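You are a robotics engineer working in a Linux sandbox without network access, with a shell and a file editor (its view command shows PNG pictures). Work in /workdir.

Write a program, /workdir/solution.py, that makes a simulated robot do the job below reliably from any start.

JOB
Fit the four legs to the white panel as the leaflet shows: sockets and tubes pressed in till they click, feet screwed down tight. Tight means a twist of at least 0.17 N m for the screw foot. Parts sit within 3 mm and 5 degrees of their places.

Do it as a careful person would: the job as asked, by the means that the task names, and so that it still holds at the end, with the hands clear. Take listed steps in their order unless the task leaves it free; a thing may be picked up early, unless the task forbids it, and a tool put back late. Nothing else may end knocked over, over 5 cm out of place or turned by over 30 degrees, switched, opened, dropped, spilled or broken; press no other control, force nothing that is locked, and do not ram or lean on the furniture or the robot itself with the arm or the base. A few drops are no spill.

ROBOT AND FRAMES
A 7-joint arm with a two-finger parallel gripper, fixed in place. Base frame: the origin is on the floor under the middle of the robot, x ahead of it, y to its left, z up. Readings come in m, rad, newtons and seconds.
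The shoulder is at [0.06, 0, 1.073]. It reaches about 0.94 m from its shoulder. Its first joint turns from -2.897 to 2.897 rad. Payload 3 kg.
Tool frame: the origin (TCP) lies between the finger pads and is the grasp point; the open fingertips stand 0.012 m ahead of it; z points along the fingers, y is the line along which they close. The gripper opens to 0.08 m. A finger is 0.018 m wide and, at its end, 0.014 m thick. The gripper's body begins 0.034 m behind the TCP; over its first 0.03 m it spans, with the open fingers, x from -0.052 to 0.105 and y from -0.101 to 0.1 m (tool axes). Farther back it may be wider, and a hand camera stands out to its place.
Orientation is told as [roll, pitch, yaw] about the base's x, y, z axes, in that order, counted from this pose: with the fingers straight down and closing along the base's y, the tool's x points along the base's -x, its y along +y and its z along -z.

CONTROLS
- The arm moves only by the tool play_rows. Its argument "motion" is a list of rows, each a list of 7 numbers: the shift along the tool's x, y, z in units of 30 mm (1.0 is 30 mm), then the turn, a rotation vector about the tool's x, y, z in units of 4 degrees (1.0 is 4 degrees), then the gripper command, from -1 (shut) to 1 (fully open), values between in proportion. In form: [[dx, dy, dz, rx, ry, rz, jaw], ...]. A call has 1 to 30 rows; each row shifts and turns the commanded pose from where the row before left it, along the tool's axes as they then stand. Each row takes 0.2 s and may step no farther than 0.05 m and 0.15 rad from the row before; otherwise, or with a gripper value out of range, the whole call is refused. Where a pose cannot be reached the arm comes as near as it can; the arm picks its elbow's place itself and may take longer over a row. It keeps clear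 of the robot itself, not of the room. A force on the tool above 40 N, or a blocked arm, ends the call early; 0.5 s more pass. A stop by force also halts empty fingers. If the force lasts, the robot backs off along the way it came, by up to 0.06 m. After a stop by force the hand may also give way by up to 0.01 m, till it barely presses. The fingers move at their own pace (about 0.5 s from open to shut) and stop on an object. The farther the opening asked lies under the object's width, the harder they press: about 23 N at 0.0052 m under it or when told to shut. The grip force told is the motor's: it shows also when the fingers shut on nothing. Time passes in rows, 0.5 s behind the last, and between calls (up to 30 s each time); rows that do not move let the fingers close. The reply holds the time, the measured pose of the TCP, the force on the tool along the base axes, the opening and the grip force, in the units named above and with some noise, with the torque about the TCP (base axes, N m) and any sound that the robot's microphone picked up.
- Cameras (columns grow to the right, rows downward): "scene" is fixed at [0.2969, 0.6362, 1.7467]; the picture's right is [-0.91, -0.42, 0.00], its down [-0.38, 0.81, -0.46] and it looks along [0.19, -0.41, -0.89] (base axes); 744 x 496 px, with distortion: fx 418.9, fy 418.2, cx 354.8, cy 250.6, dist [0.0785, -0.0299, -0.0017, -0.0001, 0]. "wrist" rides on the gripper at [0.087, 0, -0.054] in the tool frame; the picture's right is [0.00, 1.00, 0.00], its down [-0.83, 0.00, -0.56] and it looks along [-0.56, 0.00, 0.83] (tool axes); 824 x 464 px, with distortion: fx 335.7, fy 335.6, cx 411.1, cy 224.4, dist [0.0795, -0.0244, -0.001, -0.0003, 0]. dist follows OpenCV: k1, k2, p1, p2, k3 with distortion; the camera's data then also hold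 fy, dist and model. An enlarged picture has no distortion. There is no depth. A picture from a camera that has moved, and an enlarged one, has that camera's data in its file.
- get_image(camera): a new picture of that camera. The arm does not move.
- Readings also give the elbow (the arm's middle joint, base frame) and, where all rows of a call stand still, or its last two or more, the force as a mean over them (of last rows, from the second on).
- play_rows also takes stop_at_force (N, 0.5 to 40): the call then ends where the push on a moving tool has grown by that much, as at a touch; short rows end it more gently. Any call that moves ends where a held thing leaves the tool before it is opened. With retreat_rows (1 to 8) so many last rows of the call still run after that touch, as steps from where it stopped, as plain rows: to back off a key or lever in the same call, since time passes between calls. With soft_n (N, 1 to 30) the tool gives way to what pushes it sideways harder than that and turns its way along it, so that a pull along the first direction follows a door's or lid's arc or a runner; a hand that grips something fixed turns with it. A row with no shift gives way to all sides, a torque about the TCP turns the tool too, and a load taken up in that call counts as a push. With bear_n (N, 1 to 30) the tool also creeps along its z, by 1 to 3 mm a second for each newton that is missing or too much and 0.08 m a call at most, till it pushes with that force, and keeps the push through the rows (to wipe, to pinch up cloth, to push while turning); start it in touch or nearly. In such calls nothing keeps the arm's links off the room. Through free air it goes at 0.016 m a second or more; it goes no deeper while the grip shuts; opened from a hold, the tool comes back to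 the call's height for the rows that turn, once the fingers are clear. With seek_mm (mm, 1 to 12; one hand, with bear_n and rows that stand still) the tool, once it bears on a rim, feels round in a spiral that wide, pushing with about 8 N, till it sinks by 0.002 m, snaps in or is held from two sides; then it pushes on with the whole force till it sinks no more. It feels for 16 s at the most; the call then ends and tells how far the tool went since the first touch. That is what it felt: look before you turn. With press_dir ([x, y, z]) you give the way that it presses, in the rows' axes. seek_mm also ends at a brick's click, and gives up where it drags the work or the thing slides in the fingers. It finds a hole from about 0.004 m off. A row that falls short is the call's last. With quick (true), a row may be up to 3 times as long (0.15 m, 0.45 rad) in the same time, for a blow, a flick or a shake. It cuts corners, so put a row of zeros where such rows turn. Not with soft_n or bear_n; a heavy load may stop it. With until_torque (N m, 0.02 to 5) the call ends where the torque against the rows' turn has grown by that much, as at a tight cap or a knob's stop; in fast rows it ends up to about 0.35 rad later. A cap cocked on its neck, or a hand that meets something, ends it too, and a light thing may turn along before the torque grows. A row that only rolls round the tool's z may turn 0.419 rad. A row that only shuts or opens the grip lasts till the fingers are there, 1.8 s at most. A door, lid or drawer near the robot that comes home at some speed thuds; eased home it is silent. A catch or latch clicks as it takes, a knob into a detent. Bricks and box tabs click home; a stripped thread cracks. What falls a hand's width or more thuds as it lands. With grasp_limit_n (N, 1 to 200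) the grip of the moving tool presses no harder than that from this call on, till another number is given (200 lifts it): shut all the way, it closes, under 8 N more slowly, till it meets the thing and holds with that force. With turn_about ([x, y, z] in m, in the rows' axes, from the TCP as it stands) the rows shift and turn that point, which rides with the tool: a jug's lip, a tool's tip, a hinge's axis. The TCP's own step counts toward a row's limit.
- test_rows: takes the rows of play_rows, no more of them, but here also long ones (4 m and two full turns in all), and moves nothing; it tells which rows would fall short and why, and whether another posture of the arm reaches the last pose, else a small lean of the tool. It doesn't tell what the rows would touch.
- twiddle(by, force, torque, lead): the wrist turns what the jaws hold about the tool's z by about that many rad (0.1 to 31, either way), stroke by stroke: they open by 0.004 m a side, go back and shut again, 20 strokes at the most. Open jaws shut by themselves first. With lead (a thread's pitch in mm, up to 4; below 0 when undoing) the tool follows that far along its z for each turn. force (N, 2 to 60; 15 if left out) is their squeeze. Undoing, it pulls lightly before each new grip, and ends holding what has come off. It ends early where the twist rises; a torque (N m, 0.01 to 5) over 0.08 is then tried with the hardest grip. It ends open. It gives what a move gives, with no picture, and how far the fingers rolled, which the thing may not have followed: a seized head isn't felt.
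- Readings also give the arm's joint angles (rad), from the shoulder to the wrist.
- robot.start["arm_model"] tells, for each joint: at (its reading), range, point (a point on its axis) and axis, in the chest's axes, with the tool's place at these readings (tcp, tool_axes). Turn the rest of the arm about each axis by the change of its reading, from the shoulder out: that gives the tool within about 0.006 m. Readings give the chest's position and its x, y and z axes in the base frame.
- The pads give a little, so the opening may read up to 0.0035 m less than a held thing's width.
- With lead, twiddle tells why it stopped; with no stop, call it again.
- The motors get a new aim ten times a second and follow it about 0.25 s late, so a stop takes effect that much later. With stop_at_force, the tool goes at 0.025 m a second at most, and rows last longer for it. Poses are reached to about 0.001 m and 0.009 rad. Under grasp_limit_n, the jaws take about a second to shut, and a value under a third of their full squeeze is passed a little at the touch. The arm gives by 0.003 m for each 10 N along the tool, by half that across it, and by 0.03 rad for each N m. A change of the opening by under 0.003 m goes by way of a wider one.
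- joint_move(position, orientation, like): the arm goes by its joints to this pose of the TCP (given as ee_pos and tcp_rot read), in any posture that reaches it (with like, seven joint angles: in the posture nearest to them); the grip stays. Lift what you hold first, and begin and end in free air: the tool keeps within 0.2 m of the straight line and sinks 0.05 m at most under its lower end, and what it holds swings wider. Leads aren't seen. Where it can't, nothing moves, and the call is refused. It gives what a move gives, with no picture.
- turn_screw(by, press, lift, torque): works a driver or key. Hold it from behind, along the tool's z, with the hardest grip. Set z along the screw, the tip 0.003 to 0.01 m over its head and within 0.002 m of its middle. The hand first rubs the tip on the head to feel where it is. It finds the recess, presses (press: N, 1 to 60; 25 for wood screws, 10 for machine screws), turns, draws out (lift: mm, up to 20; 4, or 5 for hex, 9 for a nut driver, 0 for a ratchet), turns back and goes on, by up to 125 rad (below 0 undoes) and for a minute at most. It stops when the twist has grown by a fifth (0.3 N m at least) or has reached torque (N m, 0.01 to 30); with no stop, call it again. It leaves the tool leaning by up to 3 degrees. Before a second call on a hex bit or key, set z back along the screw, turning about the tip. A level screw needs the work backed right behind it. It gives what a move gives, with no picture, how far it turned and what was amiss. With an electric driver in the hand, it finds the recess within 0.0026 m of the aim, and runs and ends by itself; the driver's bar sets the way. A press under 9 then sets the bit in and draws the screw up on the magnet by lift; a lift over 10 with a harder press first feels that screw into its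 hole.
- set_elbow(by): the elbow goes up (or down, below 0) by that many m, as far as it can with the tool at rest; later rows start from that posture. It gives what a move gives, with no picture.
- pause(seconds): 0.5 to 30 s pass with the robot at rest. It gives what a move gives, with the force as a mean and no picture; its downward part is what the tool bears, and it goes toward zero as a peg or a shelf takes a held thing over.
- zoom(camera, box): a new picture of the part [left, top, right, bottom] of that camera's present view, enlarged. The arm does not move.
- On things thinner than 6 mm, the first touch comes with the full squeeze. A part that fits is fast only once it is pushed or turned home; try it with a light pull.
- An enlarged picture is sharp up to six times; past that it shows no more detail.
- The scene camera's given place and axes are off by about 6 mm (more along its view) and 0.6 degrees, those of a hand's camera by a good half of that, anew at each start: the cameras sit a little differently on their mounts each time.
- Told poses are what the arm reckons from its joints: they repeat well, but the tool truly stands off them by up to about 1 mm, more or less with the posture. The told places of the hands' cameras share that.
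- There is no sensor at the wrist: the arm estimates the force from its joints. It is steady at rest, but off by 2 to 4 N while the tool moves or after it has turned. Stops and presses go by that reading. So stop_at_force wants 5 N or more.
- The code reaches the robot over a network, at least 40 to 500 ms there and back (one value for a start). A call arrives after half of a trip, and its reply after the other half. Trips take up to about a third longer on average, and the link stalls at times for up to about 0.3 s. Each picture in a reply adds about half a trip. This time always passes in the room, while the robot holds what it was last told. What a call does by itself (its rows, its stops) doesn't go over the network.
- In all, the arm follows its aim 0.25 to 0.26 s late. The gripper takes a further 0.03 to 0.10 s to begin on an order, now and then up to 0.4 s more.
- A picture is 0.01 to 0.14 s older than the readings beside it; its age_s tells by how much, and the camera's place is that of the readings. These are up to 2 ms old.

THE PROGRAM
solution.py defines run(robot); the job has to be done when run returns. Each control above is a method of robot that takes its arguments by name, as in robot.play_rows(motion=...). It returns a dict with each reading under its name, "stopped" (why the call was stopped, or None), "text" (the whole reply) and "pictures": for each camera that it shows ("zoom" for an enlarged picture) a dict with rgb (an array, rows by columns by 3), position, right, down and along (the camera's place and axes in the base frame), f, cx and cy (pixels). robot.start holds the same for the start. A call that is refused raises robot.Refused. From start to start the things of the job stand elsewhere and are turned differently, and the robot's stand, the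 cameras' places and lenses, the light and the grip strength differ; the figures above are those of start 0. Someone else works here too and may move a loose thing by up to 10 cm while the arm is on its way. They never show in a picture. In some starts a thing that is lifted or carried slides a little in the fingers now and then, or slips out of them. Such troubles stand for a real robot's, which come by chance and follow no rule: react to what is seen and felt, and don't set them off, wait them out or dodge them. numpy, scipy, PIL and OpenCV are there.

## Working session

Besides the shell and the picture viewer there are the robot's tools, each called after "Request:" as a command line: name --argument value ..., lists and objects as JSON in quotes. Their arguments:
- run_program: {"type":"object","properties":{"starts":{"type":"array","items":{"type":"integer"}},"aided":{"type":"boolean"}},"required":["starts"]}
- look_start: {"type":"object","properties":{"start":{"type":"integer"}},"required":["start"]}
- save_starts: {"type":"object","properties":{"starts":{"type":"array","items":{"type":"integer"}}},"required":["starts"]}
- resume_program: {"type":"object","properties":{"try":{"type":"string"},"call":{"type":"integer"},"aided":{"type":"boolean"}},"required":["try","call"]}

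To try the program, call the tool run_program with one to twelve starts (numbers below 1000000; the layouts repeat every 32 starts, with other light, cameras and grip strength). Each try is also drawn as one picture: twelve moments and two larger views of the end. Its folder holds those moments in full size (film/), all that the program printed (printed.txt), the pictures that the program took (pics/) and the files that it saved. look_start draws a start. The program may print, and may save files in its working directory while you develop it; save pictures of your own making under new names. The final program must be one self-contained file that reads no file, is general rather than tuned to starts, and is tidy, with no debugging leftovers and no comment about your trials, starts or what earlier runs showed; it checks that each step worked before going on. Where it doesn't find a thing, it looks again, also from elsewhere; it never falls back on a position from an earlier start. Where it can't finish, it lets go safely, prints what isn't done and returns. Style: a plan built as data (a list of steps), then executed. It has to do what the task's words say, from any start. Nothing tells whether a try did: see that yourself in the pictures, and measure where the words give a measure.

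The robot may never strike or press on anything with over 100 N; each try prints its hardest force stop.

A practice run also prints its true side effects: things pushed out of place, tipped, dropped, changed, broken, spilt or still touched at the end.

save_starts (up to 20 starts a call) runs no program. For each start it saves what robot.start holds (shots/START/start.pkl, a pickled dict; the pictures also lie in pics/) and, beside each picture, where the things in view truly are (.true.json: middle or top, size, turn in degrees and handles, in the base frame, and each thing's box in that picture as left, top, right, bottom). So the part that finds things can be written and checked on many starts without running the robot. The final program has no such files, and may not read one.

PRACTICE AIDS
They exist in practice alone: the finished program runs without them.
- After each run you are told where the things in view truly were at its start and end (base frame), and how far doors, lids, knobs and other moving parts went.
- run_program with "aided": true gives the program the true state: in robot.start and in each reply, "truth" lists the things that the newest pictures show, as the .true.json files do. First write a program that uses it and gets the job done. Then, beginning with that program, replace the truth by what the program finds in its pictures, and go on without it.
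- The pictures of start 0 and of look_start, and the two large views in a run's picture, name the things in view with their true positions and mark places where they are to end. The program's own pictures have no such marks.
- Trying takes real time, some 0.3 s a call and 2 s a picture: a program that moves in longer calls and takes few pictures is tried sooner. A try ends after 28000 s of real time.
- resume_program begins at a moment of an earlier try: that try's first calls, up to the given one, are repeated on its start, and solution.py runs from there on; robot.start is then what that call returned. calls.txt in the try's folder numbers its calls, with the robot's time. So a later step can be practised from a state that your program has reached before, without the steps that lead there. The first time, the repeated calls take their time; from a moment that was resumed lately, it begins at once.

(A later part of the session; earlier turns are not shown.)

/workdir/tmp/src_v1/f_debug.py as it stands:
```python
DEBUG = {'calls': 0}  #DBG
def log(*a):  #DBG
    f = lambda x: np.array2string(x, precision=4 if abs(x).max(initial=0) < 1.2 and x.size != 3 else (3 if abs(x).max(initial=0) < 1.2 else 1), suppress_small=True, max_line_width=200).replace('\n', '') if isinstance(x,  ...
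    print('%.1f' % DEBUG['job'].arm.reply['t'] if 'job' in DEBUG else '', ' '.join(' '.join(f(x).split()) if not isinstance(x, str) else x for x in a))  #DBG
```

```bash
cd /workdir && cat src/b_see.py
```

```text
# ------------------------------------------------------------------ the parts

def circle(radius, count=32, middle=(0, 0)):
    angles = (np.arange(count) + 0.5) * 2 * np.pi / count
    return np.asarray(middle) + radius * np.stack([np.cos(angles), np.sin(angles)], axis=1)


def prism(outline, low, high):
    return np.concatenate([at_height(outline, low), at_height(outline, high)])


def disc(radius, z):
    return at_height(np.concatenate([circle(radius, 12), circle(radius / 2, 4)]), z)


@dataclass(eq=False)
class Kind:
    """A shape, standing upright on its origin."""
    name: str
    solids: list            # corners of the convex pieces
    within: np.ndarray      # points that are seen on it from anywhere above
    around: np.ndarray      # points that are mostly seen beside it
    shade: tuple            # least and most brightness, against the bench beside it


PLATE = circle(0.007) + 0.020 * np.sign(circle(1))
SOCKET = Kind("socket", [prism(PLATE, 0.010, 0.014), prism(circle(0.0205), 0.014, 0.036)]
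              + [prism(circle(0.00375, 8, peg), 0, 0.010) for peg in PEGS],
              np.concatenate([disc(0.024, 0.014), disc(0.017, 0.036)]), at_height(circle(0.041, 20), 0.014), (0, 0.95))
TUBE = Kind("tube", [prism(circle(0.016), 0, 0.068), prism(circle(0.0205), 0.068, 0.072),
                     prism(circle(0.0135), 0.072, 0.088)],
            np.concatenate([disc(0.017, 0.072), disc(0.010, 0.088)]), at_height(circle(0.027, 20), 0.072), (0, 0.95))
FOOT = Kind("foot", [prism(circle(0.0205), 0, 0.019), prism(circle(0.024), 0.019, 0.032)],
            disc(0.0205, 0.032), at_height(circle(0.031, 20), 0.028), (0.9, 2.0))
SHEET = np.array([[-0.0965, -0.21, 0], [-0.0965, 0.21, 0], [0.04, 0.21, 0.265], [0.04, -0.21, 0.265]])
LEAFLET = Kind("leaflet", [SHEET], np.linspace([-0.088, -0.2, 0.016], [-0.088, 0.2, 0.016], 21),
               np.concatenate([np.linspace([-0.106, -0.2, 0], [-0.106, 0.2, 0], 11),
                               [[x, y, 0] for x in (-0.093, -0.085) for y in (-0.225, 0.225)]]), (0, np.inf))


@dataclass(eq=False)
class Thing:
    kind: Kind
    p: np.ndarray
    axes: np.ndarray = field(default_factory=lambda: np.eye(3))

    def place(self, local):
        return local @ self.axes.T + self.p

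    @property
    def yaw(self):
        return np.arctan2(self.axes[1, 0], self.axes[0, 0])


# ------------------------------------------------------------------ finding things

FINGER_HULLS = [np.array([[x, y, z] for x in (-half, half) for y, z in side]) for half, side in (
    (0.0105, [(-0.001, 0.0135), (0.015, 0.0135), (0.017, -0.011), (-0.001, -0.011)]),
    (0.012, [(0.005, -0.008), (0.017, -0.006), (0.028, -0.03), (0.028, -0.05), (0.006, -0.05)]))]


def warmth(rgb):
    return np.log((rgb[..., 0] + 4) / (rgb[..., 2] + 4))


def bench_colour(views, panel):
    """The bench's colour, taken all round the panel."""
    ring = circle(1, 200)
    ring = at_height(panel_points(panel, ring / abs(ring).max(axis=1)[:, None] * (PANEL_HALF + 0.04)), TABLE_Z)
    colours = np.concatenate([sample(view.rgb, pixels[view.shows(pixels)])
                              for view in views for pixels in [view.project(ring)]])
    return np.median(colours[warmth(colours) > np.percentile(warmth(colours), 80) - 0.12], axis=0)


def sample(image, pixels):
    where = [pixels[..., 1], pixels[..., 0]]
    if image.ndim == 2:
        return map_coordinates(image, where, order=1, mode="nearest")
    return np.stack([sample(image[..., k], pixels) for k in range(3)], axis=-1)


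def prepare(view, bench, hand, width):
    """Mark what is not wood (plain), how bright it is against the bench, and what the fingers leave free."""
    view.smooth = cv2.GaussianBlur(view.rgb, (0, 0), 1.0)
    view.plain = np.clip((warmth(bench) - warmth(view.smooth) - 0.05) / 0.13, 0, 1)
    view.light = (view.smooth[..., 2] + 4) / (bench[2] + 4)
    view.free = np.ones(view.plain.shape, np.float32)
    for corners, side in itertools.product(FINGER_HULLS, (1, -1)):
        pixels = view.project((corners + [0, width / 2, 0]) * [1, side, 1] @ hand.axes.T + hand.p)
        cv2.fillConvexPoly(view.free, cv2.convexHull(pixels.astype(np.int32)), 0)
    return view


def visible(view, pixels):
    return view.shows(pixels, 1) & (sample(view.free, pixels) > 0.99)


def likeness(kind, places, views):
    """For each place: how much it looks as if an upright part of that kind stood there, 0 to 1."""
    total, count = np.zeros(len(places)), np.zeros(len(places))
    for view in views:
        inner, outer = (view.project(places[:, None] + points) for points in (kind.within, kind.around))
        shown = visible(view, inner).all(axis=1)
        inner, outer = inner[shown], outer[shown]
        wood = (1 - sample(view.plain, outer)) * visible(view, outer)
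        shade = sample(view.light, inner).mean(axis=1) * wood.sum(axis=1) / (
            (sample(view.light, outer) * wood).sum(axis=1) + 1e-6)
        suits = np.where((shade > kind.shade[0]) & (shade < kind.shade[1]), 1, 0.3)
        total[shown] += sample(view.plain, inner).mean(axis=1) ** 3 * np.sqrt(wood.mean(axis=1)) * suits
        count[shown] += 1
    return total / (count + 0.2)


def outline(thing, view, spacing):
    """Points of the thing (in its own frame) on its outline in the view, with outward normals in the picture."""
    hulls = []
    for corners in thing.kind.solids:
        pixels = view.project(thing.place(corners)).astype(np.float32)
        order = cv2.convexHull(pixels, returnPoints=False)[:, 0]
        hulls.append((corners[order], pixels[order]))
    points, normals = [], []
    for corners, pixels in hulls:
        sides = np.roll(pixels, -1, axis=0) - pixels
        lengths = np.linalg.norm(sides, axis=1) + 1e-9
        along = np.interp(np.arange(0, lengths.sum() - 0.01, spacing), np.r_[0, lengths.cumsum()],
                          np.arange(len(sides) + 1))
        k, share = along.astype(int), (along % 1)[:, None]
        keep = [all(other is pixels or cv2.pointPolygonTest(other, (float(u), float(v)), True) < -1.5
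                    for _, other in hulls) for u, v in pixels[k] + share * sides[k]]
        points.append((corners[k] + share * (np.roll(corners, -1, axis=0)[k] - corners[k]))[keep])
        normals.append((sides[k][:, ::-1] * [1, -1] / lengths[k, None])[keep])
    return np.concatenate(points), np.concatenate(normals)


def edges(thing, view, reach):
    """Seek the outline's edges up to reach (m) off: the points, normals, found pixels and how many were sought."""
    scale = view.focal[0] / max(view.depth(thing.place(thing.kind.within.mean(axis=0))), 0.04)
    points, normals = outline(thing, view, max(3.0, 0.001 * scale))
    pixels = view.project(thing.place(points))
    shown = visible(view, pixels + 4 * normals) & visible(view, pixels - 4 * normals)
    points, normals, pixels = points[shown], normals[shown], pixels[shown]
    span = int(max(2, reach * scale)) + 4
    steps = np.arange(-span, span + 1)
    line = pixels[:, None] + steps[:, None] * normals[:, None]
    plain, light, free = sample(view.plain, line), sample(view.light, line), visible(view, line)
    colour = sample(view.smooth, line)
    brighter = np.clip(np.log(light[:, 6:] / light[:, :-6]) / 0.15 - 1, 0, 1) * (light[:, 6:] > 0.75)
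    sure = plain[:, :-6] * np.maximum(1 - plain[:, 6:], brighter) * free[:, 6:] * free[:, :-6]
    slope = np.linalg.norm(colour[:, 4:-2] - colour[:, 2:-4], axis=2)
    best = 1 + (slope * (sure > 0.4) / (1 + (steps[3:-3] / span) ** 2))[:, 1:-1].argmax(axis=1)
    before, peak, after = (slope[np.arange(len(best)), best + k] for k in (-1, 0, 1))
    found = (sure[np.arange(len(best)), best] > 0.4) & (peak >= before) & (peak > after)
    offset = steps[3:-3][best] + 0.5 * (after - before) / np.maximum(2 * peak - before - after, 1e-6)
    return points[found], normals[found], (pixels + offset[:, None] * normals)[found], len(points)


ON_BENCH = np.diag([0.02, 0.02, 0, 0, 0, 1.0])[[0, 1, 5]]


def fit(thing, views, freedom=ON_BENCH, reaches=(0.006, 0.003, 0.0015), pivot=None):
    """Move the thing till its outline lies on the edges in the views.

    Each row of freedom is a likely motion: a shift and a rotation vector about the pivot.
    Returns the moved thing and the share of its outline that the views bear out.
    """
    pivot = thing.p if pivot is None else pivot

    def moved(x):
        motion = x @ freedom
        spin = turn(motion[3:])
        return Thing(thing.kind, pivot + spin @ (thing.p - pivot) + motion[:3], spin @ thing.axes)

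    def misses(x, found):
        trial = moved(x)
        return np.concatenate([((view.project(trial.place(points)) - pixels) * normals).sum(axis=1)
                               for view, (points, normals, pixels, _) in zip(views, found)] + [x])

    x = np.zeros(len(freedom))
    for reach in reaches:
        found = [edges(moved(x), view, reach) for view in views]
        x = least_squares(misses, x, args=(found,), loss="cauchy", f_scale=reach / 0.0015, max_nfev=20).x
    close = (abs(misses(x, found)[:-len(x)]) < 2).sum()
    return moved(x), close / max(sum(sought for *_, sought in found), 30)


def fit_standing(kind, place, views):
    if kind is not SOCKET:
        return fit(Thing(kind, place), views, ON_BENCH[:2])
    return max((fit(Thing(kind, place, turn(yaw * UP)), views) for yaw in np.radians([0, 30, 60])),
               key=lambda result: result[1])


def grid(middle, half, pitch):
    axes = [np.arange(-h, h + pitch / 2, pitch) for h in np.broadcast_to(half, 2)]
    return np.stack(np.meshgrid(*axes), axis=-1).reshape(-1, 2) + np.asarray(middle)[:2]


def find_standing(views, places):
    """The upright parts at the given places on the bench, the surest first."""
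    found = []
    for kind in (SOCKET, TUBE, FOOT):
        left = at_height(places, TABLE_Z)
        for view in views:
            pixels = view.project(left + kind.within.mean(axis=0))
            left = left[~visible(view, pixels) | (sample(view.plain, pixels) > 0.3)]
        scores = likeness(kind, left, views)
        for _ in range(8):
            if len(scores) == 0 or scores.max() < 0.35:
                break
            place, score = left[scores.argmax()], scores.max()
            scores[apart(left, place) < 0.04] = 0
            part, support = fit_standing(kind, place, [v for v in views if v.shows(v.project(place))])
            if support > 0.4:
                found.append((score * support, part))
    parts = []
    for score, part in sorted(found, key=lambda entry: -entry[0]):
        part.score = score  #DBG
        if all(apart(part.p, other.p) > 0.038 for other in parts):
            parts.append(part)
    return parts


def find_leaflet(views, panel):
    """The leaflet that stands beyond the panel, or None."""
    places = at_height(panel_points(panel, grid([0.35, 0], [0.12, 0.26], 0.012)), TABLE_Z)
    best, most = None, 0.3
    for yaw in panel[2] + np.radians(np.arange(-24, 25, 3)):
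        axes = turn(yaw * UP)
        total, count = np.zeros((2, len(places), len(LEAFLET.within) + len(LEAFLET.around)))
        for view in views:
            pixels = view.project(places[:, None] + np.concatenate([LEAFLET.within, LEAFLET.around]) @ axes.T)
            shown = visible(view, pixels)
            total += sample(view.plain, pixels) * shown
            count += shown
        inner, outer = np.split((total + 0.05) / (count + 0.1), [len(LEAFLET.within)], axis=1)
        scores = inner.mean(axis=1) ** 2 * (1 - outer.mean(axis=1))
        if scores.max() > most:
            best, most = Thing(LEAFLET, places[scores.argmax()], axes), scores.max()
    return best and fit(best, views, reaches=(0.012, 0.006, 0.003))[0]


def rim_offset(view, middle, yaw):
    """How far a foot's ribbed rim lies off that middle, along and across the hand's view, and how sure that is."""
    angles, radii = np.radians(np.arange(-95, 95.1, 0.5)), np.arange(0.020, 0.029, 0.00005)
    rays = np.array([heading(yaw + angle) for angle in angles])
    colour = sample(cv2.GaussianBlur(view.rgb, (0, 0), 1), view.project(middle + radii[:, None] * rays[:, None]))
    edge = radii[2:-2][np.linalg.norm(colour[:, 4:] - colour[:, :-4], axis=2).argmax(axis=1)]
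    waves = np.stack([wave(n * angles) for n in (1, 16) for wave in (np.cos, np.sin)] + [angles * 0 + 1], axis=1)
    best = least_squares(lambda x: waves @ x - 1000 * edge, [0, 0, 0, 0, 24], loss="cauchy", f_scale=0.15)
    DEBUG['phase'] = (np.arctan2(best.x[3], best.x[2]) / 16, np.hypot(*best.x[2:4]), best.x[4])  #DBG
    return best.x[0] / 1000, best.x[1] / 1000, (abs(best.fun) < 0.3).mean()
```

```bash
cd /workdir && cat src/c_arm.py src/d_room.py src/f_debug.py
```

```text
# ------------------------------------------------------------------ the arm

def as_told(pose):
    """Position and angles in the robot's own steps, so that no rounding adds up from row to row."""
    angles = Rotation.from_matrix(pose.axes @ FINGERS_DOWN).as_euler("xyz", degrees=True)
    return pose.p.round(4), np.radians(angles.round(1))


def axes_of(angles):
    return Rotation.from_euler("xyz", angles).as_matrix() @ FINGERS_DOWN


class Arm:
    """Moves the robot and keeps track of the pose that it was last told."""

    def __init__(self, robot):
        self.robot = robot
        self.reply = robot.start
        if "arm_model" not in robot.start: robot.start["arm_model"] = DEBUG['model']  #DBG
        self.model = {name: np.array(values) for name, values in robot.start["arm_model"].items()}
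        self.aim = self.measured()
        self.opening = 0.08
        self.elbow_out = False
        self.sounds = []

    def measured(self):
        p = self.reply["ee_pos"]
        return pose_from(p, axes_of(self.reply["tcp_rot"]), bearing(p) - self.reply["joint angles"][6])

    @property
    def p(self):
        return np.array(self.reply["ee_pos"])

    @property
    def width(self):
        return self.reply["width"]

    @property
    def force(self):
        return np.array(self.reply.get("mean force", self.reply["wrist_force"]))

    def note(self, reply):
        self.reply = reply
        heard = reply.get("heard") or []
        self.sounds += heard.replace(",", " ").split() if isinstance(heard, str) else list(heard)
        return reply["stopped"]

    def rows_through(self, poses):
        rows, told = [], [as_told(pose) for pose in [self.aim] + poses]
        for (a, before), (b, after) in zip(told, told[1:]):
            axes = axes_of(before)
            spin = Rotation.from_matrix(axes.T @ axes_of(after)).as_rotvec()
            rows.append(np.r_[(b - a) @ axes / 0.03, spin / np.radians(4), self.opening / 0.04 - 1].tolist())
        return rows

    def follow(self, poses, **options):
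        """Go through the poses, one a row; returns why it stopped early, or None."""
        for first in range(0, len(poses), 30):
            batch = poses[first:first + 30]
            stopped = self.note(self.robot.play_rows(motion=self.rows_through(batch), **options))
            self.aim = self.measured() if stopped else batch[-1]
            if stopped:
                return stopped
        return None

    def move(self, *goals, step=0.045, spin=0.14, rest=0, **options):
        """Go in straight lines from goal to goal."""
        poses = []
        for a, b in zip((self.aim,) + goals, goals):
            angle = abs(b.yaw - a.yaw) + np.linalg.norm(b.lean - a.lean)
            count = int(np.ceil(max(np.linalg.norm(b.p - a.p) / step, angle / spin) - 1e-6))
            poses += [a.toward(b, (k + 1) / count) for k in range(count)]
        return self.follow(poses + [goals[-1]] * rest, **options)

    def tool_at(self, angles):
        axes, shift = np.eye(3), SHOULDER * UP
        for point, axis, angle in zip(self.model["point"], self.model["axis"], angles - self.model["at"]):
            joint = axes @ point + shift
            axes = axes @ turn(angle * axis)
            shift = joint - axes @ point
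        return axes @ self.model["tcp"] + shift, axes @ self.model["tool_axes"].T

    def posture(self, pose):
        """Joint angles for the pose, with the elbow up or else out to the left."""
        ahead = bearing(pose.p)
        if self.elbow_out:
            guess, kept = [ahead + 1.1, 1.385, -1.4, 1.8, 1.3, 1.3, ahead - 0.6 - pose.yaw], 1
        else:
            guess, kept = [ahead, 0.5, 0, 1.8, 0, 0.8, ahead - pose.yaw], 2

        def misses(angles):
            p, axes = self.tool_at(angles)
            return np.r_[p - pose.p, (axes - pose.axes).ravel(), angles[kept] - guess[kept]]

        return least_squares(misses, guess).x

    def settle(self, goal, nudge=0.0):
        """Go to the pose by the joints, in free air: this ends any drift of pose and posture."""
        p, angles = as_told(goal)
        like = self.posture(goal) + nudge * np.eye(7)[1]
        stopped = self.note(self.robot.joint_move(position=p.tolist(), orientation=angles.tolist(), like=like.tolist()))
        self.aim = self.measured() if stopped else goal
        if stopped:
            raise Failure(f"the arm stopped on its way ({stopped})")

    def grip(self, opening, squeeze=200, rows=2):
        self.opening = opening
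        return self.follow([self.aim] * rows, grasp_limit_n=squeeze)

    def stroke(self, goal, squeeze):
        """Shut the fingers, turn to the goal and open them, all in one call in which the arm gives way."""
        poses = [self.aim.toward(goal, share) for share in np.clip(np.arange(-4, 25) / 20, 0, 1)]
        rows = self.rows_through(poses)
        for row in rows[:-3]:
            row[6] = -1
        stopped = self.note(self.robot.play_rows(motion=rows, grasp_limit_n=squeeze, soft_n=30))
        self.aim = self.measured() if stopped else goal
        return stopped


# ------------------------------------------------------------------ room for the hand

HAND_BOXES = np.array([[[-0.024, -0.102, -0.11], [0.024, 0.102, -0.034]],
                       [[-0.053, -0.02, -0.11], [0.113, 0.02, -0.046]],
                       [[-0.055, -0.055, -0.30], [0.055, 0.055, -0.10]]])
FINGER_BOXES = np.array([[[-0.0095, 0, -0.012], [0.0095, 0.016, 0.013]],
                         [[-0.011, 0.005, -0.04], [0.011, 0.027, -0.012]]])
BOX_CORNERS = np.array(list(itertools.product((False, True), repeat=3)))
LEAST_STRETCH, MOST_STRETCH = 0.218, 0.7155


def skin(thing):
    """Points all over a thing."""
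    if thing.kind is LEAFLET:
        face = np.linspace(np.linspace(SHEET[0], SHEET[1], 36), np.linspace(SHEET[3], SHEET[2], 36), 25)
        props = np.linspace(face[:, [0, -1]], face[:, [0, -1]] * [0, 1, 0] + [0.0965, 0, 0], 12)
        return thing.place(np.concatenate([face.reshape(-1, 3), props.reshape(-1, 3)]))
    return thing.place(np.concatenate([
        np.linspace(low[::2], high[::2], 2 + int((high[0, 2] - low[0, 2]) / 0.012)).reshape(-1, 3)
        for low, high in (np.split(corners, 2) for corners in thing.kind.solids)]))


class Room:
    """Tells how near the hand, and what it holds, come to the things on the bench."""

    def __init__(self, panel, things):
        self.panel = panel
        edge = np.linspace(SQUARE, np.roll(SQUARE, 1, axis=0), 36).reshape(-1, 2)
        jig = panel_points(panel, edge * (PANEL_HALF + 0.02)) - 0.006 * UP
        self.points = np.concatenate([panel_points(panel, edge * PANEL_HALF), jig] + [skin(t) for t in things])

    def floor(self, points):
        local = (points - at_height(self.panel, 0)) @ turn(self.panel[2] * UP)
        return np.where((abs(local[..., :2]) < PANEL_HALF).all(axis=-1), PANEL_Z, TABLE_Z)

    def gap(self, pose, opening, held=None):
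        left = FINGER_BOXES + [0, opening / 2, 0]
        boxes = [HAND_BOXES, left, np.sort(left * [1, -1, 1], axis=1)]
        corners = np.concatenate([np.where(BOX_CORNERS, high, low) for low, high in np.concatenate(boxes)])
        corners = corners @ pose.axes.T + pose.p
        least = (corners[:, 2] - self.floor(corners)).min() + 0.004
        local = (self.points[apart(self.points, pose.p) < 0.28] - pose.p) @ pose.axes
        frames = [(local, np.concatenate(boxes))]
        if held:
            shape = np.concatenate(held.kind.solids)
            frames.append(((local - held.p) @ held.axes, np.array([[shape.min(axis=0), shape.max(axis=0)]])))
        for points, limits in frames:
            outside = np.maximum(np.maximum(limits[:, :1] - points, points - limits[:, 1:]), 0)
            least = min(least, np.sqrt((outside ** 2).sum(axis=2).min(initial=1)))
        return least

    def way_gap(self, poses, opening, held=None, enough=0.0):
        least = 1.0
        for a, b in zip(poses, poses[1:]):
            length = np.linalg.norm(b.p - a.p) + 0.11 * (abs(b.yaw - a.yaw) + np.linalg.norm(b.lean - a.lean))
            for share in np.linspace(0, 1, 2 + int(length / 0.02)):
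                pose = a.toward(b, share)
                reached = LEAST_STRETCH < stretch(pose) < MOST_STRETCH + 0.002
                least = min(least, self.gap(pose, opening, held) if reached else -1)
                if least <= enough:
                    return least
        return least

    def route(self, start, goal, opening, held=None):
        """Poses that lead up, across and down to the goal, no higher than the things between ask for."""
        def drawn_in(pose):
            return pose.shifted(min(0, 0.55 - apart(pose.p, SHOULDER)) * heading(bearing(pose.p)))

        best, widest = None, 0.003
        wanted = min(0.02, min(self.gap(pose, opening, held) for pose in (start, goal)) - 0.002)
        for z in max(start.p[2], goal.p[2]) + np.arange(0, 0.25, 0.025):
            a, b = start.at(z), goal.at(z)
            for way in ([a, b], [a, drawn_in(a), b], [a, drawn_in(b), b], [a, drawn_in(a), drawn_in(b), b]):
                gap = self.way_gap(way, opening, held, widest)
                if gap > widest:
                    best, widest = way + [goal], gap
                    if gap >= wanted:
                        return best
        if best is None:
            raise Failure("there is no clear way for the hand")
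        return best
DEBUG = {'model': {'at': [1.02835, -0.05044, 0.01047, 2.15531, 0.00087, 1.03533, 1.03882], 'range': [[-2.86234, 2.86234], [-1.72788, 1.72788], [-2.86234, 2.86234], [0.10472, 3.03687], [-2.86234, 2.86234], [-0.57596, 3.12414], [-3.64774, 2.07694]], 'point': [[0.06, 0.0, 0.0], [0.06, 0.0, 0.0], [0.0518, -0.0137, 0.3156], [0.0935, 0.0573, 0.3198], [0.2825, 0.3784, 0.1953], [0.2825, 0.3784, 0.1953], [0.3273, 0.4544, 0.0885]], 'axis': [[0.0, 0.0, 1.0], [-0.8565, 0.5162, 0.0], [-0.0261, -0.0433, 0.9987], [-0.8619, 0.5072, -0.0005], [0.4368, 0.7418, -0.5089], [-0.8616, 0.5076, 0.0003], [0.0005, 0.0014, -1.0]], 'slides': [False, False, False, False, False, False, False], 'tcp': [0.3273, 0.4545, -0.0115], 'tool_axes': [[-1.0, 0.0003, -0.0005], [0.0003, 1.0, 0.0014], [0.0005, 0.0014, -1.0]]}}  #DBG
def log(*a):  #DBG
    f = lambda x: np.array2string(x, precision=4 if abs(x).max(initial=0) < 1.2 and x.size != 3 else (3 if abs(x).max(initial=0) < 1.2 else 1), suppress_small=True, max_line_width=200).replace('\n', '') if isinstance(x, np.ndarray) else ('%.4g' % x if isinstance(x, float) else str(x))  #DBG
    print('%.1f' % DEBUG['job'].arm.reply['t'] if 'job' in DEBUG else '', ' '.join(' '.join(f(x).split()) if not isinstance(x, str) else x for x in a))  #DBG
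def log_truth(job):  #DBG
    r = job.robot.get_image(camera='scene'); r['pictures']['scene']['rgb']  #DBG
    log('TRUTH', [(t['name'][-4:], *t['centre'], t['tilt']) for t in r.get('truth', [])])  #DBG
```

```bash
cd /workdir && cat src/e_job.py
```

```text
# ------------------------------------------------------------------ the job

GRIP_HEIGHT = {SOCKET: 0.029, TUBE: 0.086, FOOT: 0.027}
GRIP_WIDTH = {SOCKET: 0.0407, TUBE: 0.0266, FOOT: 0.048}
SEAT_HEIGHT = {SOCKET: -0.010, TUBE: 0.005, FOOT: 0.077}    # of the part's underside over the panel
MOUTH_HEIGHT = {SOCKET: 0.0, TUBE: 0.026, FOOT: 0.093}      # where it first meets its counterpart
SPIN_RANGE = (-1.85, 3.4)                                   # of the hand's yaw against the arm's bearing
PITCH = 0.003
THREAD_TURNS = 3
STROKE = 4.6


def yaws_at(p, yaw, period):
    """All yaws a whole number of periods from the given one that the wrist can take at that place."""
    low, high = bearing(p) + np.array(SPIN_RANGE)
    return np.arange(low + (yaw - low) % period, high, period)


@dataclass
class Leg:
    p: np.ndarray
    parts: dict = field(default_factory=dict)
    clicks: int = 0         # of its joints, how many have clicked and not come apart since
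    turned: float = 0.0
    tight: bool = False


class Job:
    def __init__(self, robot):
        self.robot = robot
        self.arm = Arm(robot)
        self.mount = np.zeros(6)
        self.panel = self.bench = self.leaflet = self.first_view = None
        self.legs, self.loose = [], []
        self.held = None        # the part in the fingers, in the tool's frame

    # -------------------------------------------------------------- looking

    def look(self):
        view = View(self.robot.get_image(camera="wrist")["pictures"]["wrist"], self.mount)
        view.hand, view.width = self.arm.measured(), self.arm.width
        return view if self.bench is None else prepare(view, self.bench, view.hand, view.width)

    def look_from_above(self, angle, distance):
        lean = np.interp(distance, [0.5, 0.66], [-0.3, -0.15]) * heading(angle)
        self.go(self.arm.aim.at(max(self.arm.aim.p[2], 1.05)),
                Pose(at_height(SHOULDER + distance * heading(angle), 1.13), angle, lean), rest=2)
        return self.look()

    def sweep(self, shift=0.0):
        stations = [(0.66, 0.44), (0.5, 0.66), (0, 0.6), (-0.5, 0.66), (-0.66, 0.44), (0, 0.44)]
        return [self.look_from_above(bearing(self.panel) + angle + shift, distance) for angle, distance in stations]

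    def survey(self):
        """Find the panel, calibrate the hand's camera on its holes, and find the leaflet and the parts."""
        self.arm.grip(0.08)
        for angle in np.radians([0, -35, 35, -70, 70]):
            self.panel = find_panel([self.look_from_above(angle, 0.5)])
            if self.panel is not None:
                break
        else:
            raise Failure("the panel was not found")
        views, close = self.sweep(), []
        for k, spin in ((2, 0.4), (1, 1.9), (3, -0.4), (0, -1.4)):
            self.go(Pose(panel_points(self.panel, LEG_PLACES[k] * [0.7, 1]) + 0.13 * UP, self.panel[2] + spin), rest=3)
            close.append(self.look())
        self.mount, self.panel, miss = calibrate(views + close, self.panel)
        log('calibrated', self.mount, self.panel, miss)  #DBG
        if miss > 0.6:
            raise Failure("the holes do not fit the panel's pattern")
        self.bench, self.first_view = bench_colour(views, self.panel), views[0]
        self.legs = [Leg(p) for p in panel_points(self.panel, LEG_PLACES)]
        self.take_stock([prepare(view, self.bench, view.hand, view.width) for view in views])

    def take_stock(self, views):
        self.leaflet = find_leaflet(views, self.panel)
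        if self.leaflet is None:
            raise Failure("the leaflet, which the hand must keep clear of, was not found")
        self.loose = find_standing(views, self.open_places(panel_points(self.panel, grid([0.05, 0], [0.34, 0.7], 0.005))))
        log('stock', self.leaflet.p, [(t.kind.name, *t.p[:2].round(3).tolist(), round(float(t.score), 2)) for t in self.loose])  #DBG

    def open_places(self, places):
        """Those places that are neither under the panel nor under or behind the leaflet."""
        local = (at_height(places, TABLE_Z) - self.leaflet.p) @ self.leaflet.axes
        beside = (local[:, 0] < SHEET[0, 0] - 0.01) | (abs(local[:, 1]) > SHEET[1, 1] + 0.01)
        return places[beside & (self.room().floor(at_height(places, 0)) == TABLE_Z)]

    def fitted(self):
        return [part for leg in self.legs for part in leg.parts.values()]

    def room(self, without=()):
        return Room(self.panel, [t for t in self.loose + self.fitted() + [self.leaflet] if t not in without])

    def all_in_place(self, view):
        """Whether the view shows no bare bench where a loose thing should be."""
        for thing in self.loose + [self.leaflet]:
            pixels = view.project(thing.place(thing.kind.within))
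            pixels = pixels[visible(view, pixels)]
            if len(pixels) > 8 and sample(view.plain, pixels).mean() < 0.6:
                log('missing', thing.kind.name, thing.p)  #DBG
                return False
        return True

    # -------------------------------------------------------------- moving

    def check_hold(self):
        if self.held and self.arm.width < 0.015:
            kind, self.held = self.held.kind, None
            raise Failure(f"the {kind.name} slipped out of the fingers")

    def go(self, *goals, **options):
        stopped = self.arm.move(*goals, **options)
        self.check_hold()
        if stopped:
            raise Failure(f"the arm stopped on its way ({stopped})")

    def travel(self, goal):
        opening = self.arm.width if self.held else max(self.arm.width, self.arm.opening)
        self.go(*self.room().route(self.arm.aim, goal, opening, self.held), step=0.035 if self.held else 0.045)
        self.arm.settle(goal)
        self.go(goal, rest=2)

    def feel(self, goal, force, step=0.002):
        """Go slowly toward the goal; tells whether something was touched."""
        stopped = self.arm.move(goal, step=step, stop_at_force=force)
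        self.check_hold()
        return bool(stopped)

    def all_clicked(self, leg):
        """Put the latest sounds down to this leg; tells whether its socket and tube are fast."""
        sounds, self.arm.sounds = self.arm.sounds, []
        leg.clicks += sounds.count("snap") - sounds.count("pop")
        if sounds: log('  sounds', sounds, leg.clicks)  #DBG
        return leg.clicks >= min(len(leg.parts), 2)

    # -------------------------------------------------------------- picking up

    def grasps(self, part):
        """Ways to take an upright part: (cost, pose, opening)."""
        room, ways = self.room(without=[part]), []
        opening = GRIP_WIDTH[part.kind] + 0.016
        for tilt in (0, 0.2, 0.35, 0.5, 0.65, 0.8, 0.95):
            rise = 0 if part.kind is FOOT else max(0.0, 0.013 * (np.cos(tilt) - 1) + 0.009 * np.sin(tilt))
            p = part.p + (GRIP_HEIGHT[part.kind] + rise) * UP
            for yaw, sign in itertools.product(yaws_at(p, part.yaw, np.pi / 12), (1, -1) if tilt else (1,)):
                pose = Pose(p, yaw, sign * tilt * heading(yaw))
                if stretch(pose) > MOST_STRETCH or pose.lean @ heading(bearing(p)) < tilt - 0.4:
                    continue
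                gap = room.way_gap([pose, pose.shifted(0.08 * UP)], opening, enough=0.003)
                if gap > 0.003:
                    askew = abs(wrap(yaw - part.yaw, np.pi / 2)) if part.kind is SOCKET else 0
                    cost = (2 * tilt + 150 * max(0, 0.015 - gap) + 50 * max(0, stretch(pose) - 0.695)
                            + 0.3 * askew + 0.08 * abs(yaw - bearing(p)))
                    ways.append((cost, pose, opening))
            if ways and min(way[0] for way in ways) < 2 * tilt + 0.3:
                break
        return ways

    def pick(self, kind):
        arm = self.arm
        ways = [(*way, part) for part in self.loose if part.kind is kind for way in self.grasps(part)]
        if not ways:
            raise Failure(f"no {kind.name} was found within reach")
        cost, pose, opening, part = min(ways, key=lambda way: way[0])
        log('pick', kind.name, part.p, 'yaw', pose.yaw, 'lean', pose.lean, 'cost', cost, 'stretch', stretch(pose))  #DBG
        arm.opening = opening
        self.travel(pose.shifted(0.08 * UP))
        for height in (0.028, 0):
            view = self.look()
            seen, support = fit(part, [view], ON_BENCH if kind is SOCKET else ON_BENCH[:2])
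            log('  seen', (seen.p - part.p) * 1000, np.degrees(seen.yaw - part.yaw), support)  #DBG
            if support < 0.4 or not self.all_in_place(view):
                raise Failure("the parts are no longer where they were")
            pose = pose.shifted(seen.p - part.p)
            part.p, part.axes = seen.p, seen.axes
            if self.feel(pose.shifted(height * UP), 8, step=0.005):
                raise Failure(f"the hand met something on its way down to a {kind.name}")
        arm.grip(0, rows=3)
        if abs(arm.width - GRIP_WIDTH[kind]) > 0.004:
            arm.grip(opening)
            raise Failure(f"the fingers did not close on the {kind.name}")
        hand = arm.measured()
        self.loose.remove(part)
        self.held = Thing(kind, (part.p - hand.p) @ hand.axes * [1, 0, 1], hand.axes.T @ part.axes)
        self.go(pose.shifted(0.04 * UP), step=0.01)

    # -------------------------------------------------------------- fitting

    def holding_pose(self, p, yaw):
        """The tool pose near that yaw that holds the part upright at p; a socket also square with the panel."""
        upright = pose_from(p, self.held.axes.T, yaw)
        spin = yaw - upright.yaw
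        if self.held.kind is SOCKET:
            spin -= wrap(spin - self.panel[2], np.pi / 2)
        axes = turn(spin * UP) @ upright.axes
        return pose_from(p - axes @ self.held.p, axes, yaw)

    def viewing_pose(self, seated):
        """Where the camera shows the held part with its place in front of it."""
        kind = self.held.kind
        return seated.shifted((MOUTH_HEIGHT[kind] - SEAT_HEIGHT[kind] + 0.025) * UP + 0.04 * heading(seated.yaw))

    def best_yaw(self, leg):
        room, ways = self.room(without=leg.parts.values()), []
        for yaw in yaws_at(leg.p, self.panel[2], np.pi / 8):
            pose = self.holding_pose(leg.p + SEAT_HEIGHT[self.held.kind] * UP, yaw)
            above = self.viewing_pose(pose)
            spin = pose.yaw - bearing(leg.p)
            gap = room.way_gap([pose, pose.at(above.p[2]), above], self.arm.width + 0.016)
            if gap > 0.004 and SPIN_RANGE[0] < spin < SPIN_RANGE[1]:
                inward = heading(pose.yaw) @ (at_height(self.panel, PANEL_Z) - leg.p)
                awkward = np.linalg.norm(pose.lean) - pose.lean @ heading(bearing(leg.p))
                ways.append((150 * max(0, 0.02 - gap) - 4 * inward + 0.15 * abs(spin) + 4 * awkward, pose.yaw))
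        if not ways:
            raise Failure("there is no room for the hand at the leg")
        return min(ways)[1]

    def check_held(self, leg):
        """See just where the leg's place is and how the part sits in the fingers."""
        view, kind = self.look(), self.held.kind
        hand = view.hand
        if kind is SOCKET:
            holes = leg.p + at_height(PEGS, 0) @ turn(self.panel[2] * UP).T
            spots = dark_spots(view)
            if len(spots):
                offsets = (view.on_plane(spots, PANEL_Z) - holes[:, None]).reshape(-1, 3)
                offsets = offsets[apart(offsets, [0, 0]) < 0.004]
                log('  holes', (offsets[:, :2] * 1000).T)  #DBG
                if len(offsets) >= 2:
                    leg.p = leg.p + offsets.mean(axis=0)
        else:
            socket = replace(leg.parts[SOCKET], p=leg.p + SEAT_HEIGHT[SOCKET] * UP)
            socket, support = fit(socket, [view], 0.1 * ON_BENCH[:2], (0.003, 0.0015, 0.001))
            log('  socket', (socket.p - leg.p)[:2] * 1000, support)  #DBG
            if support > 0.3:
                leg.p = at_height(socket.p, PANEL_Z)
        for part in self.fitted() + self.loose:
            for corners in part.kind.solids:
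                if view.depth(part.place(corners)).min() > 0.02:
                    cv2.fillConvexPoly(view.free, cv2.convexHull(view.project(part.place(corners)).astype(np.int32)), 0)
        part = Thing(kind, hand.p + hand.axes @ self.held.p, hand.axes @ self.held.axes)
        x, y, z = hand.axes.T
        none = np.zeros(3)
        freedom = [np.r_[0.002 * x, none], np.r_[0.0001 * y, none], np.r_[0.002 * z, none],
                   np.r_[none, 0.003 * x], np.r_[none, 0.06 * y]]
        if kind is SOCKET:
            freedom.append(np.r_[none, 0.05 * part.axes[:, 2]])
        part, support = fit(part, [view], np.array(freedom), (0.005, 0.003, 0.0015, 0.001), hand.p)
        seen = Thing(kind, (part.p - hand.p) @ hand.axes, hand.axes.T @ part.axes)
        log('  in hand', seen.p * 1000, (seen.p - self.held.p) * 1000, np.degrees(Rotation.from_matrix(seen.axes @ self.held.axes.T).as_rotvec()), support)  #DBG
        if support > 0.4:
            self.held = seen

    def underside(self):
        hand = self.arm.measured()
        return hand.p + hand.axes @ self.held.p

    def insert(self, kind, leg, short_by, force):
        """Fetch a part and lower it into its place, till it is short_by from its seat or meets that force."""
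        if not self.held:
            self.pick(kind)
        yaw = self.best_yaw(leg)
        depth = MOUTH_HEIGHT[kind] - SEAT_HEIGHT[kind]
        self.travel(self.viewing_pose(self.holding_pose(leg.p + SEAT_HEIGHT[kind] * UP, yaw)))
        self.check_held(leg)
        seated = self.holding_pose(leg.p + SEAT_HEIGHT[kind] * UP, yaw)
        self.go(seated.shifted((depth + 0.02) * UP), seated.shifted((depth + 0.008) * UP), step=0.01, rest=1)
        log('  over', (self.underside() - leg.p) * 1000, 'yaw', seated.yaw, seated.lean)  #DBG
        self.feel(seated.shifted(short_by * UP), force, step=0.0015)
        left = self.underside()[2] - PANEL_Z - SEAT_HEIGHT[kind]
        log('  in', (self.underside() - leg.p) * 1000, 'left', left, self.arm.sounds)  #DBG
        if left > depth - 0.004:
            self.go(self.arm.aim.shifted(0.02 * UP), step=0.005)
            raise Failure(f"the {kind.name} did not go in")
        leg.parts[kind] = Thing(kind, leg.p + SEAT_HEIGHT[kind] * UP, turn(self.panel[2] * UP))
        self.let_go()

    def let_go(self):
        self.held = None
        self.arm.grip(self.arm.width + 0.012)
        self.go(self.arm.aim.shifted(0.04 * UP), step=0.01)

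    def upright_over(self, leg, height, opening):
        """A pose with the fingers straight down over the leg that has room, near the present yaw."""
        room = self.room(without=leg.parts.values())
        return min((Pose(leg.p + height * UP, yaw) for yaw in yaws_at(leg.p, self.arm.aim.yaw, np.pi / 8)),
                   key=lambda pose: 0.1 * abs(pose.yaw - self.arm.aim.yaw) - 100 * min(room.gap(pose, opening), 0.015))

    def press(self, touch, force):
        """Press along the fingers, from just short of the pose of first touch, till it clicks."""
        along = touch.axes[:, 2]
        self.feel(touch.shifted(-0.003 * along), 8, step=0.005)
        self.go(self.arm.aim, rest=2)
        idle = self.arm.force
        for depth in np.arange(-0.001, 0.008, 0.001):
            self.go(touch.shifted(depth * along), rest=2)
            if self.arm.sounds or (idle - self.arm.force) @ along > force:
                break
        log('  press', round(depth * 1000), (self.arm.p - touch.p) * 1000, self.arm.force - idle, self.arm.sounds)  #DBG
        self.go(touch.shifted(-0.035 * along), step=0.01)

    def press_top(self, leg):
        """Press the leg straight down: on the socket's rim, the tube's flange or the foot."""
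        self.arm.opening, height = {1: (0.031, 0.039), 2: (0.031, 0.091), 3: (0.02, 0.122)}[len(leg.parts)]
        touch = self.upright_over(leg, height + (FOOT in leg.parts) * self.lead_left(leg), self.arm.opening)
        self.travel(touch.shifted(0.03 * UP))
        self.press(touch, 8)

    def press_corner(self, leg, choice):
        """Press the socket home with one fingertip on a corner of its plate."""
        room, corners = self.room(without=[leg.parts[SOCKET]]), []
        for angle in self.panel[2] + np.pi / 4 + np.arange(4) * np.pi / 2:
            ways = []
            for yaw, tilt, side in itertools.product(yaws_at(leg.p, angle, 2 * np.pi), (0.3, 0.45), (1, -1)):
                pose = Pose(leg.p + 0.004 * UP - 0.032 * heading(angle), yaw, tilt * heading(angle))
                pose = pose.shifted(-pose.axes @ [0, side * 0.047, 0.012])
                back = pose.shifted(-0.15 * pose.axes[:, 2])
                gap = room.way_gap([pose, back], 0.08)
                if gap > 0.001:
                    ways.append((min(gap, 0.01) + 0.002 * pose.lean @ heading(bearing(leg.p)), pose, back))
            corners += sorted(ways, key=lambda way: way[0])[-1:]
        if not corners:
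            raise Failure("there is no room to press the socket home")
        gap, pose, back = sorted(corners, key=lambda way: -way[0])[choice % len(corners)]
        log('corner', len(corners), gap)  #DBG
        self.arm.opening = 0.08
        self.travel(back)
        self.press(pose.shifted(-0.002 * pose.axes[:, 2]), 10)
        self.go(back, step=0.02)

    def secure(self, leg):
        """Press on the leg till every joint of it has clicked."""
        for attempt in range(8):
            if self.all_clicked(leg):
                return
            self.set_elbow(out=False)
            if attempt % 2:
                self.press_corner(leg, attempt // 2)
            else:
                self.press_top(leg)
        if not self.all_clicked(leg):
            raise Failure("it did not click")

    def fit_socket(self, number):
        leg = self.legs[number]
        if SOCKET not in leg.parts:
            self.insert(SOCKET, leg, -0.004, 8)
        self.secure(leg)

    def fit_tube(self, number):
        leg = self.legs[number]
        if TUBE not in leg.parts:
            self.insert(TUBE, leg, 0.005, 7)
        self.secure(leg)

    def put_foot(self, number):
        leg = self.legs[number]
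        self.insert(FOOT, leg, self.lead_left(leg) + 0.0025, 6)
        self.all_clicked(leg)

    # -------------------------------------------------------------- screwing

    def set_elbow(self, out):
        """With the elbow out to the side the arm does not sag sideways while it gives way."""
        if out != self.arm.elbow_out:
            ahead = bearing(self.panel)
            high = Pose(at_height(SHOULDER + 0.45 * heading(ahead), 1.0), ahead)
            self.travel(high)
            self.arm.elbow_out = out
            self.arm.settle(high)

    def lead_left(self, leg, by=0.0):
        return PITCH * max(0.0, THREAD_TURNS - (leg.turned + by) / (2 * np.pi))

    def on_foot(self, leg, by=0.0):
        """The pose that grips the foot, that far into a stroke."""
        first = bearing(leg.p) + np.interp(apart(leg.p, SHOULDER), [0.45, 0.75], [2.35, 2.75])
        return Pose(leg.p + (SEAT_HEIGHT[FOOT] + GRIP_HEIGHT[FOOT] + self.lead_left(leg, by)) * UP, first - by)

    def see_rim(self):
        """How far the rim of the foot between the open fingers lies off the place it should have there."""
        hand, top = self.arm.measured(), self.arm.aim.p + 0.005 * UP
        around = self.first_view.hand.p + at_height(circle(0.03), -0.005) @ self.first_view.hand.axes.T
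        pixels = np.clip(self.first_view.project(around), 0, self.first_view.size - 1).round()
        box = np.r_[pixels.min(axis=0), pixels.max(axis=0)].astype(int).tolist()
        view = View(self.robot.zoom(camera="wrist", box=box)["pictures"]["zoom"], self.mount)
        return rim_offset(view, top, hand.yaw)

    def centre_on_foot(self, leg):
        """Bring the open fingers down round the foot and find its axis from several sides."""
        arm, turns = self.arm, (3.9, 2.6, 1.3, 0)
        self.set_elbow(out=True)
        arm.opening = 0.07
        pose = replace(self.on_foot(leg), yaw=self.on_foot(leg, turns[0]).yaw)
        self.travel(pose.shifted(0.09 * UP))
        self.go(pose.shifted(0.04 * UP))
        arm.settle(arm.aim)
        if self.feel(pose, 8, step=0.005):
            raise Failure("the hand met something on its way down to the foot")
        terms, offsets = [], []
        for by in turns:
            yaw = self.on_foot(leg, by).yaw
            arm.settle(replace(pose, yaw=yaw))
            along, across, sure = self.see_rim()
            log('  rim', along * 1000, across * 1000, sure, 'gap', self.room(without=leg.parts.values()).gap(arm.aim, 0.07))  #DBG
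            if sure > 0.5:
                terms.append([-np.sin(yaw), np.cos(yaw), 1])
                offsets.append(across)
        if len(offsets) < 3:
            raise Failure("the foot's rim was not seen")
        shift = np.linalg.lstsq(terms, offsets, rcond=None)[0]
        log('  centre', shift * 1000)  #DBG
        leg.p = leg.p + at_height(shift, 0)

    def line_up(self, pose):
        """Each move ends a little off: repeat it till the fingers stand round the foot's axis."""
        self.arm.opening = 0.07
        self.arm.grip(0.07)
        for attempt in range(12):
            self.arm.settle(pose, 0.003 * (attempt % 6) - 0.01)
            if apart(self.arm.p, pose.p) < 0.00025 + 0.00004 * max(0, attempt - 4):
                break
        log('  lined up', attempt, (self.arm.p - pose.p) * 1000, self.arm.reply['elbow'][2], apart(pose.p, SHOULDER))  #DBG
        self.arm.grip(0.058)

    def tighten(self, leg):
        """Turn the foot in small steps till it stops; tells whether it took well over the twist asked for."""
        arm = self.arm
        self.line_up(self.on_foot(leg))
        arm.opening = 0
        arm.follow([arm.aim] * 5, grasp_limit_n=14, soft_n=30)
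        for by in np.arange(0.08, STROKE, 0.08):
            arm.move(self.on_foot(leg, by), spin=0.04, soft_n=30)
            twist = arm.reply["moment"][2]
            DEBUG.setdefault('tw', []).append(twist)  #DBG
            if twist > 0.42:
                break
        leg.turned += by
        arm.opening = 0.07
        arm.follow([arm.aim] * 3, soft_n=30)
        log('  tighten', leg.turned, DEBUG.pop('tw')[-14:], arm.reply["moment"][2], arm.sounds)  #DBG
        return twist - max(arm.reply["moment"][2], 0.1) > 0.25

    def screw_foot(self, number):
        leg = self.legs[number]
        if not leg.tight:
            self.centre_on_foot(leg)
            while self.lead_left(leg, STROKE) > 0:
                self.line_up(self.on_foot(leg))
                stopped = self.arm.stroke(self.on_foot(leg, STROKE).shifted(-0.0005 * UP), squeeze=4)
                leg.turned += self.on_foot(leg).yaw - self.arm.aim.yaw
                log('  stroke', leg.turned, (self.arm.p - leg.p) * 1000, self.arm.reply['elbow'][2], self.arm.reply['moment'][2], self.arm.sounds, stopped)  #DBG
                if stopped:
                    raise Failure(f"the arm stopped while turning the foot ({stopped})")
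            leg.tight = self.tighten(leg) or self.tighten(leg)
            self.go(self.arm.aim.shifted(0.04 * UP), step=0.01)
        if not leg.tight:
            raise Failure("the foot did not come tight")
        self.secure(leg)

    def stand_clear(self):
        self.look_from_above(bearing(self.panel), 0.5)

    def recover(self):
        if not self.held and self.bench is not None:
            self.arm.opening = 0.08
            self.take_stock(self.sweep())


PLAN = ([("find the panel and the parts", Job.survey)]
        + [(f"press in socket {k + 1}", Job.fit_socket, k) for k in (1, 2, 0, 3)]
        + [(f"press in tube {k + 1}", Job.fit_tube, k) for k in (0, 3, 1, 2)]
        + [(f"put on foot {k + 1}", Job.put_foot, k) for k in (0, 3, 1, 2)]
        + [(f"screw down foot {k + 1}", Job.screw_foot, k) for k in (2, 1, 0, 3)]
        + [("take the hand away", Job.stand_clear)])


def run(robot):
    job = Job(robot)
    DEBUG['job'] = job  #DBG
    for name, action, *arguments in PLAN:
        for attempt in range(4):
            try:
                log('==', name)  #DBG
                if attempt:
                    job.recover()
                action(job, *arguments)
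                break
            except (Failure, robot.Refused) as trouble:
                print(f"{name}: {trouble}")
                log_truth(job)  #DBG
        else:
            break
    print(' ' * 3000)  #DBG
```

```bash
cd /workdir && ls; ls tmp dev; cat tmp/sum.sh tmp/last.sh dev/data.py src/x_exp.py; ls -d */ | head; ls runs 2>/dev/null | tail -30
```

```text
__pycache__
build.sh
dev
pics
runs
shots
solution.py
src
start0
tmp
dev:
base0.py
data.py
exp2.py
exp_head.py
kin0.py
off.py

tmp:
a.png
b.png
cal.py
cal1.npy
e.py
e_left.py
far.py
hand.py
last.sh
m0.png
m1.png
mont.py
scr.py
sol.py
src_v1
stat.py
stat2.py
sum.sh
t1.py
t2.py
t3.py
t4.py
t5.py
t6.py
for d in /workdir/runs/$1_start*; do echo "-- $(basename $d) pops=$(grep -c "sounds.*pop" $d/printed.txt) corners=$(grep -c " corner " $d/printed.txt) end=$(grep -E '==' $d/printed.txt | tail -1)"; grep -E "^[a-zN]" $d/printed.txt | sed -E 's/the commanded pose now.*//' | cut -c1-200 | uniq -c; done
d=$(ls -d /workdir/runs/* | tail -1); echo $d; sed -E 's/the commanded pose now.*//' $d/printed.txt | grep -v "^ *$"
import sys,glob,time,pickle,json,os
import numpy as np, cv2
np.set_printoptions(precision=4,suppress=True,linewidth=170)
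def load(f):
    c=json.load(open(f.replace('.png','.json')))
    for k in ('position','right','down','along'): c[k]=np.array(c[k])
    c['rgb']=cv2.imread(f)[...,::-1].copy(); return c
src=''.join(open(f).read() for f in sorted(glob.glob('/workdir/src/[a-m]_*.py')))
open('/workdir/tmp/sol.py','w').write(src); sys.path.insert(0,'/workdir/tmp')
from sol import *
def start(n,run='027'):
    d=f'/workdir/runs/{run}_start{n}'
    T,log=pickle.load(open(d+'/data.pkl','rb'))
    V=[View(load(f)) for f in sorted(glob.glob(d+'/pics/*wrist.png'))][-13:]
    Z=[View(load(f)) for f in sorted(glob.glob(d+'/pics/*zoom.png'))]
    if not os.path.exists(d+'/cal.pkl'): pickle.dump(calibrate(V[:10],find_panel(V[:1])),open(d+'/cal.pkl','wb'))
    m,panel,_=pickle.load(open(d+'/cal.pkl','rb'))
    for v in V+Z: v.set_mount(m)
    return T,V,Z,panel,m
def mont(ims,cols,sc,out='/workdir/tmp/a.png'):
    ims=[np.clip(i,0,255).astype(np.uint8) for i in ims]
    ims=[cv2.resize(i if i.ndim==3 else np.dstack([i]*3),None,fx=sc,fy=sc,interpolation=cv2.INTER_AREA) for i in ims]
    h=max(i.shape[0] for i in ims); w=max(i.shape[1] for i in ims)
    m=np.zeros((h*((len(ims)+cols-1)//cols),w*cols,3),np.uint8)
    for k,i in enumerate(ims): m[k//cols*h:k//cols*h+i.shape[0],k%cols*w:k%cols*w+i.shape[1]]=i
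    cv2.imwrite(out,m[...,::-1])
def hand_of(v):
    c=v.picture; A=np.stack([c['right'],c['down'],c['along']],1)
    R=A@np.array([[0,1,0],[-0.8286,0,-0.5598],[-0.5598,0,0.8286]])
    return pose_from(c['position']-R@[0.087,0,-0.054],R,0)
def ready(n,run='027'):
    T,V,Z,panel,m=start(n,run); b=bench_colour(V[:6],panel)
    for v in V+Z: prepare(v,b,hand_of(v),0.08)
    return T,V,Z,panel,m
def draw(v,things,im=None):
    im=np.clip(v.rgb*(0.5+0.5*v.free[...,None])*1.3,0,255).astype(np.uint8) if im is None else im
    for t in things:
        if v.depth(t.p)<0.02: continue
        for u in v.project(t.place(outline(t,v,3)[0])):
            if v.shows(u): im[int(round(u[1])),int(round(u[0]))]=(0,255,0)
    return im
def setup(robot, mount, panel, leaflet, upto=3):
    job = Job(robot); DEBUG['job'] = job
    job.mount = np.array(mount); job.panel = np.array(panel); job.leaflet = Thing(LEAFLET, at_height(leaflet, 0.74))
    job.legs = [Leg(p) for p in panel_points(job.panel, LEG_PLACES)]
    for l in job.legs:
        l.clicks = min(upto, 2)
        for k in (SOCKET, TUBE, FOOT)[:upto]: l.parts[k] = Thing(k, l.p + SEAT_HEIGHT[k] * UP)
    job.first_view = job.look()
    return job, job.arm
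def state(arm, leg):
    m = arm.measured()
    return '%5.1f %5.1f %6.1f | %3.0f %3.0f | %5.1f %5.1f %5.1f | %5.2f %5.2f %5.2f | w%.1f e%.0f %s' % (*((arm.p - leg.p) * 1000), *(m.lean[:2] * 1000), *arm.force, *arm.reply['moment'], arm.width * 1000, arm.reply['elbow'][2] * 1000, arm.sounds or '')
def cycle(arm, by, squeeze, n=5, opening=0.054, back=True):
    a = arm.aim; g = replace(a, yaw=a.yaw - by)
    m = int(np.ceil(abs(by) / 0.4))
    poses = [a] * 4 + [a.toward(g, (k + 1) / n) for k in range(n)] + [g] * 4 + ([g.toward(a, (k + 1) / m) for k in range(m)] if back else [])
    arm.opening = opening
    rows = arm.rows_through(poses)
    for row in rows[:n + 5]: row[6] = -1
    stopped = arm.note(arm.robot.play_rows(motion=rows, grasp_limit_n=squeeze, soft_n=30))
    arm.aim = arm.measured() if stopped else poses[-1]
    return stopped
def foot_truth(job, leg):
    r = job.robot.zoom(camera='wrist', box=[300, 150, 520, 400])
    return [(t['yaw'], t['foot_top_z'][1]) for t in r['truth'] if apart(t['centre'], leg.p) < 0.03 and 'foot' in t['name']]
def seek_flats(job, leg):
    arm = job.arm; out = []
    for k in range(8):
        arm.opening = 0.048
        arm.follow([arm.aim] * 4, grasp_limit_n=3, soft_n=30); out.append((round(arm.width * 1000, 1), arm.reply['grip_force']))
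        if arm.reply['grip_force'] < 0.6 and arm.width < 0.0485: break
        arm.opening = 0.054
        arm.follow([arm.aim] * 2 + [replace(arm.aim, yaw=arm.aim.yaw - 0.17)], soft_n=30)
    return out
def line_up(job, pose, tol=0.0002):
    arm = job.arm; arm.opening = 0.07; arm.follow([arm.aim] * 2, soft_n=30); bias = np.zeros(3); errs = []
    for attempt in range(30):
        arm.settle(pose.shifted(bias), 0.004 * (attempt % 6) - 0.012)
        e = at_height(arm.p - pose.p, 0); errs.append(e - bias)
        if np.linalg.norm(e) < tol: break
        bias = -np.mean(errs, axis=0) * len(errs) / (len(errs) + 1)
    return attempt
__pycache__/
dev/
pics/
runs/
shots/
src/
start0/
tmp/
056_start1
057_start1
058_start1
059_start1
060_start1
061_start1
062_start1
063_start1
064_start1
065_start1
066_start1
067_start1
068_start32
068_start34
068_start35
068_start36
068_start37
068_start38
068_start39
068_start43
068_start44
068_start48
068_start51
068_start59
069_start35
070_start35
071_start35
072_start35
073_start35
074_start35
```

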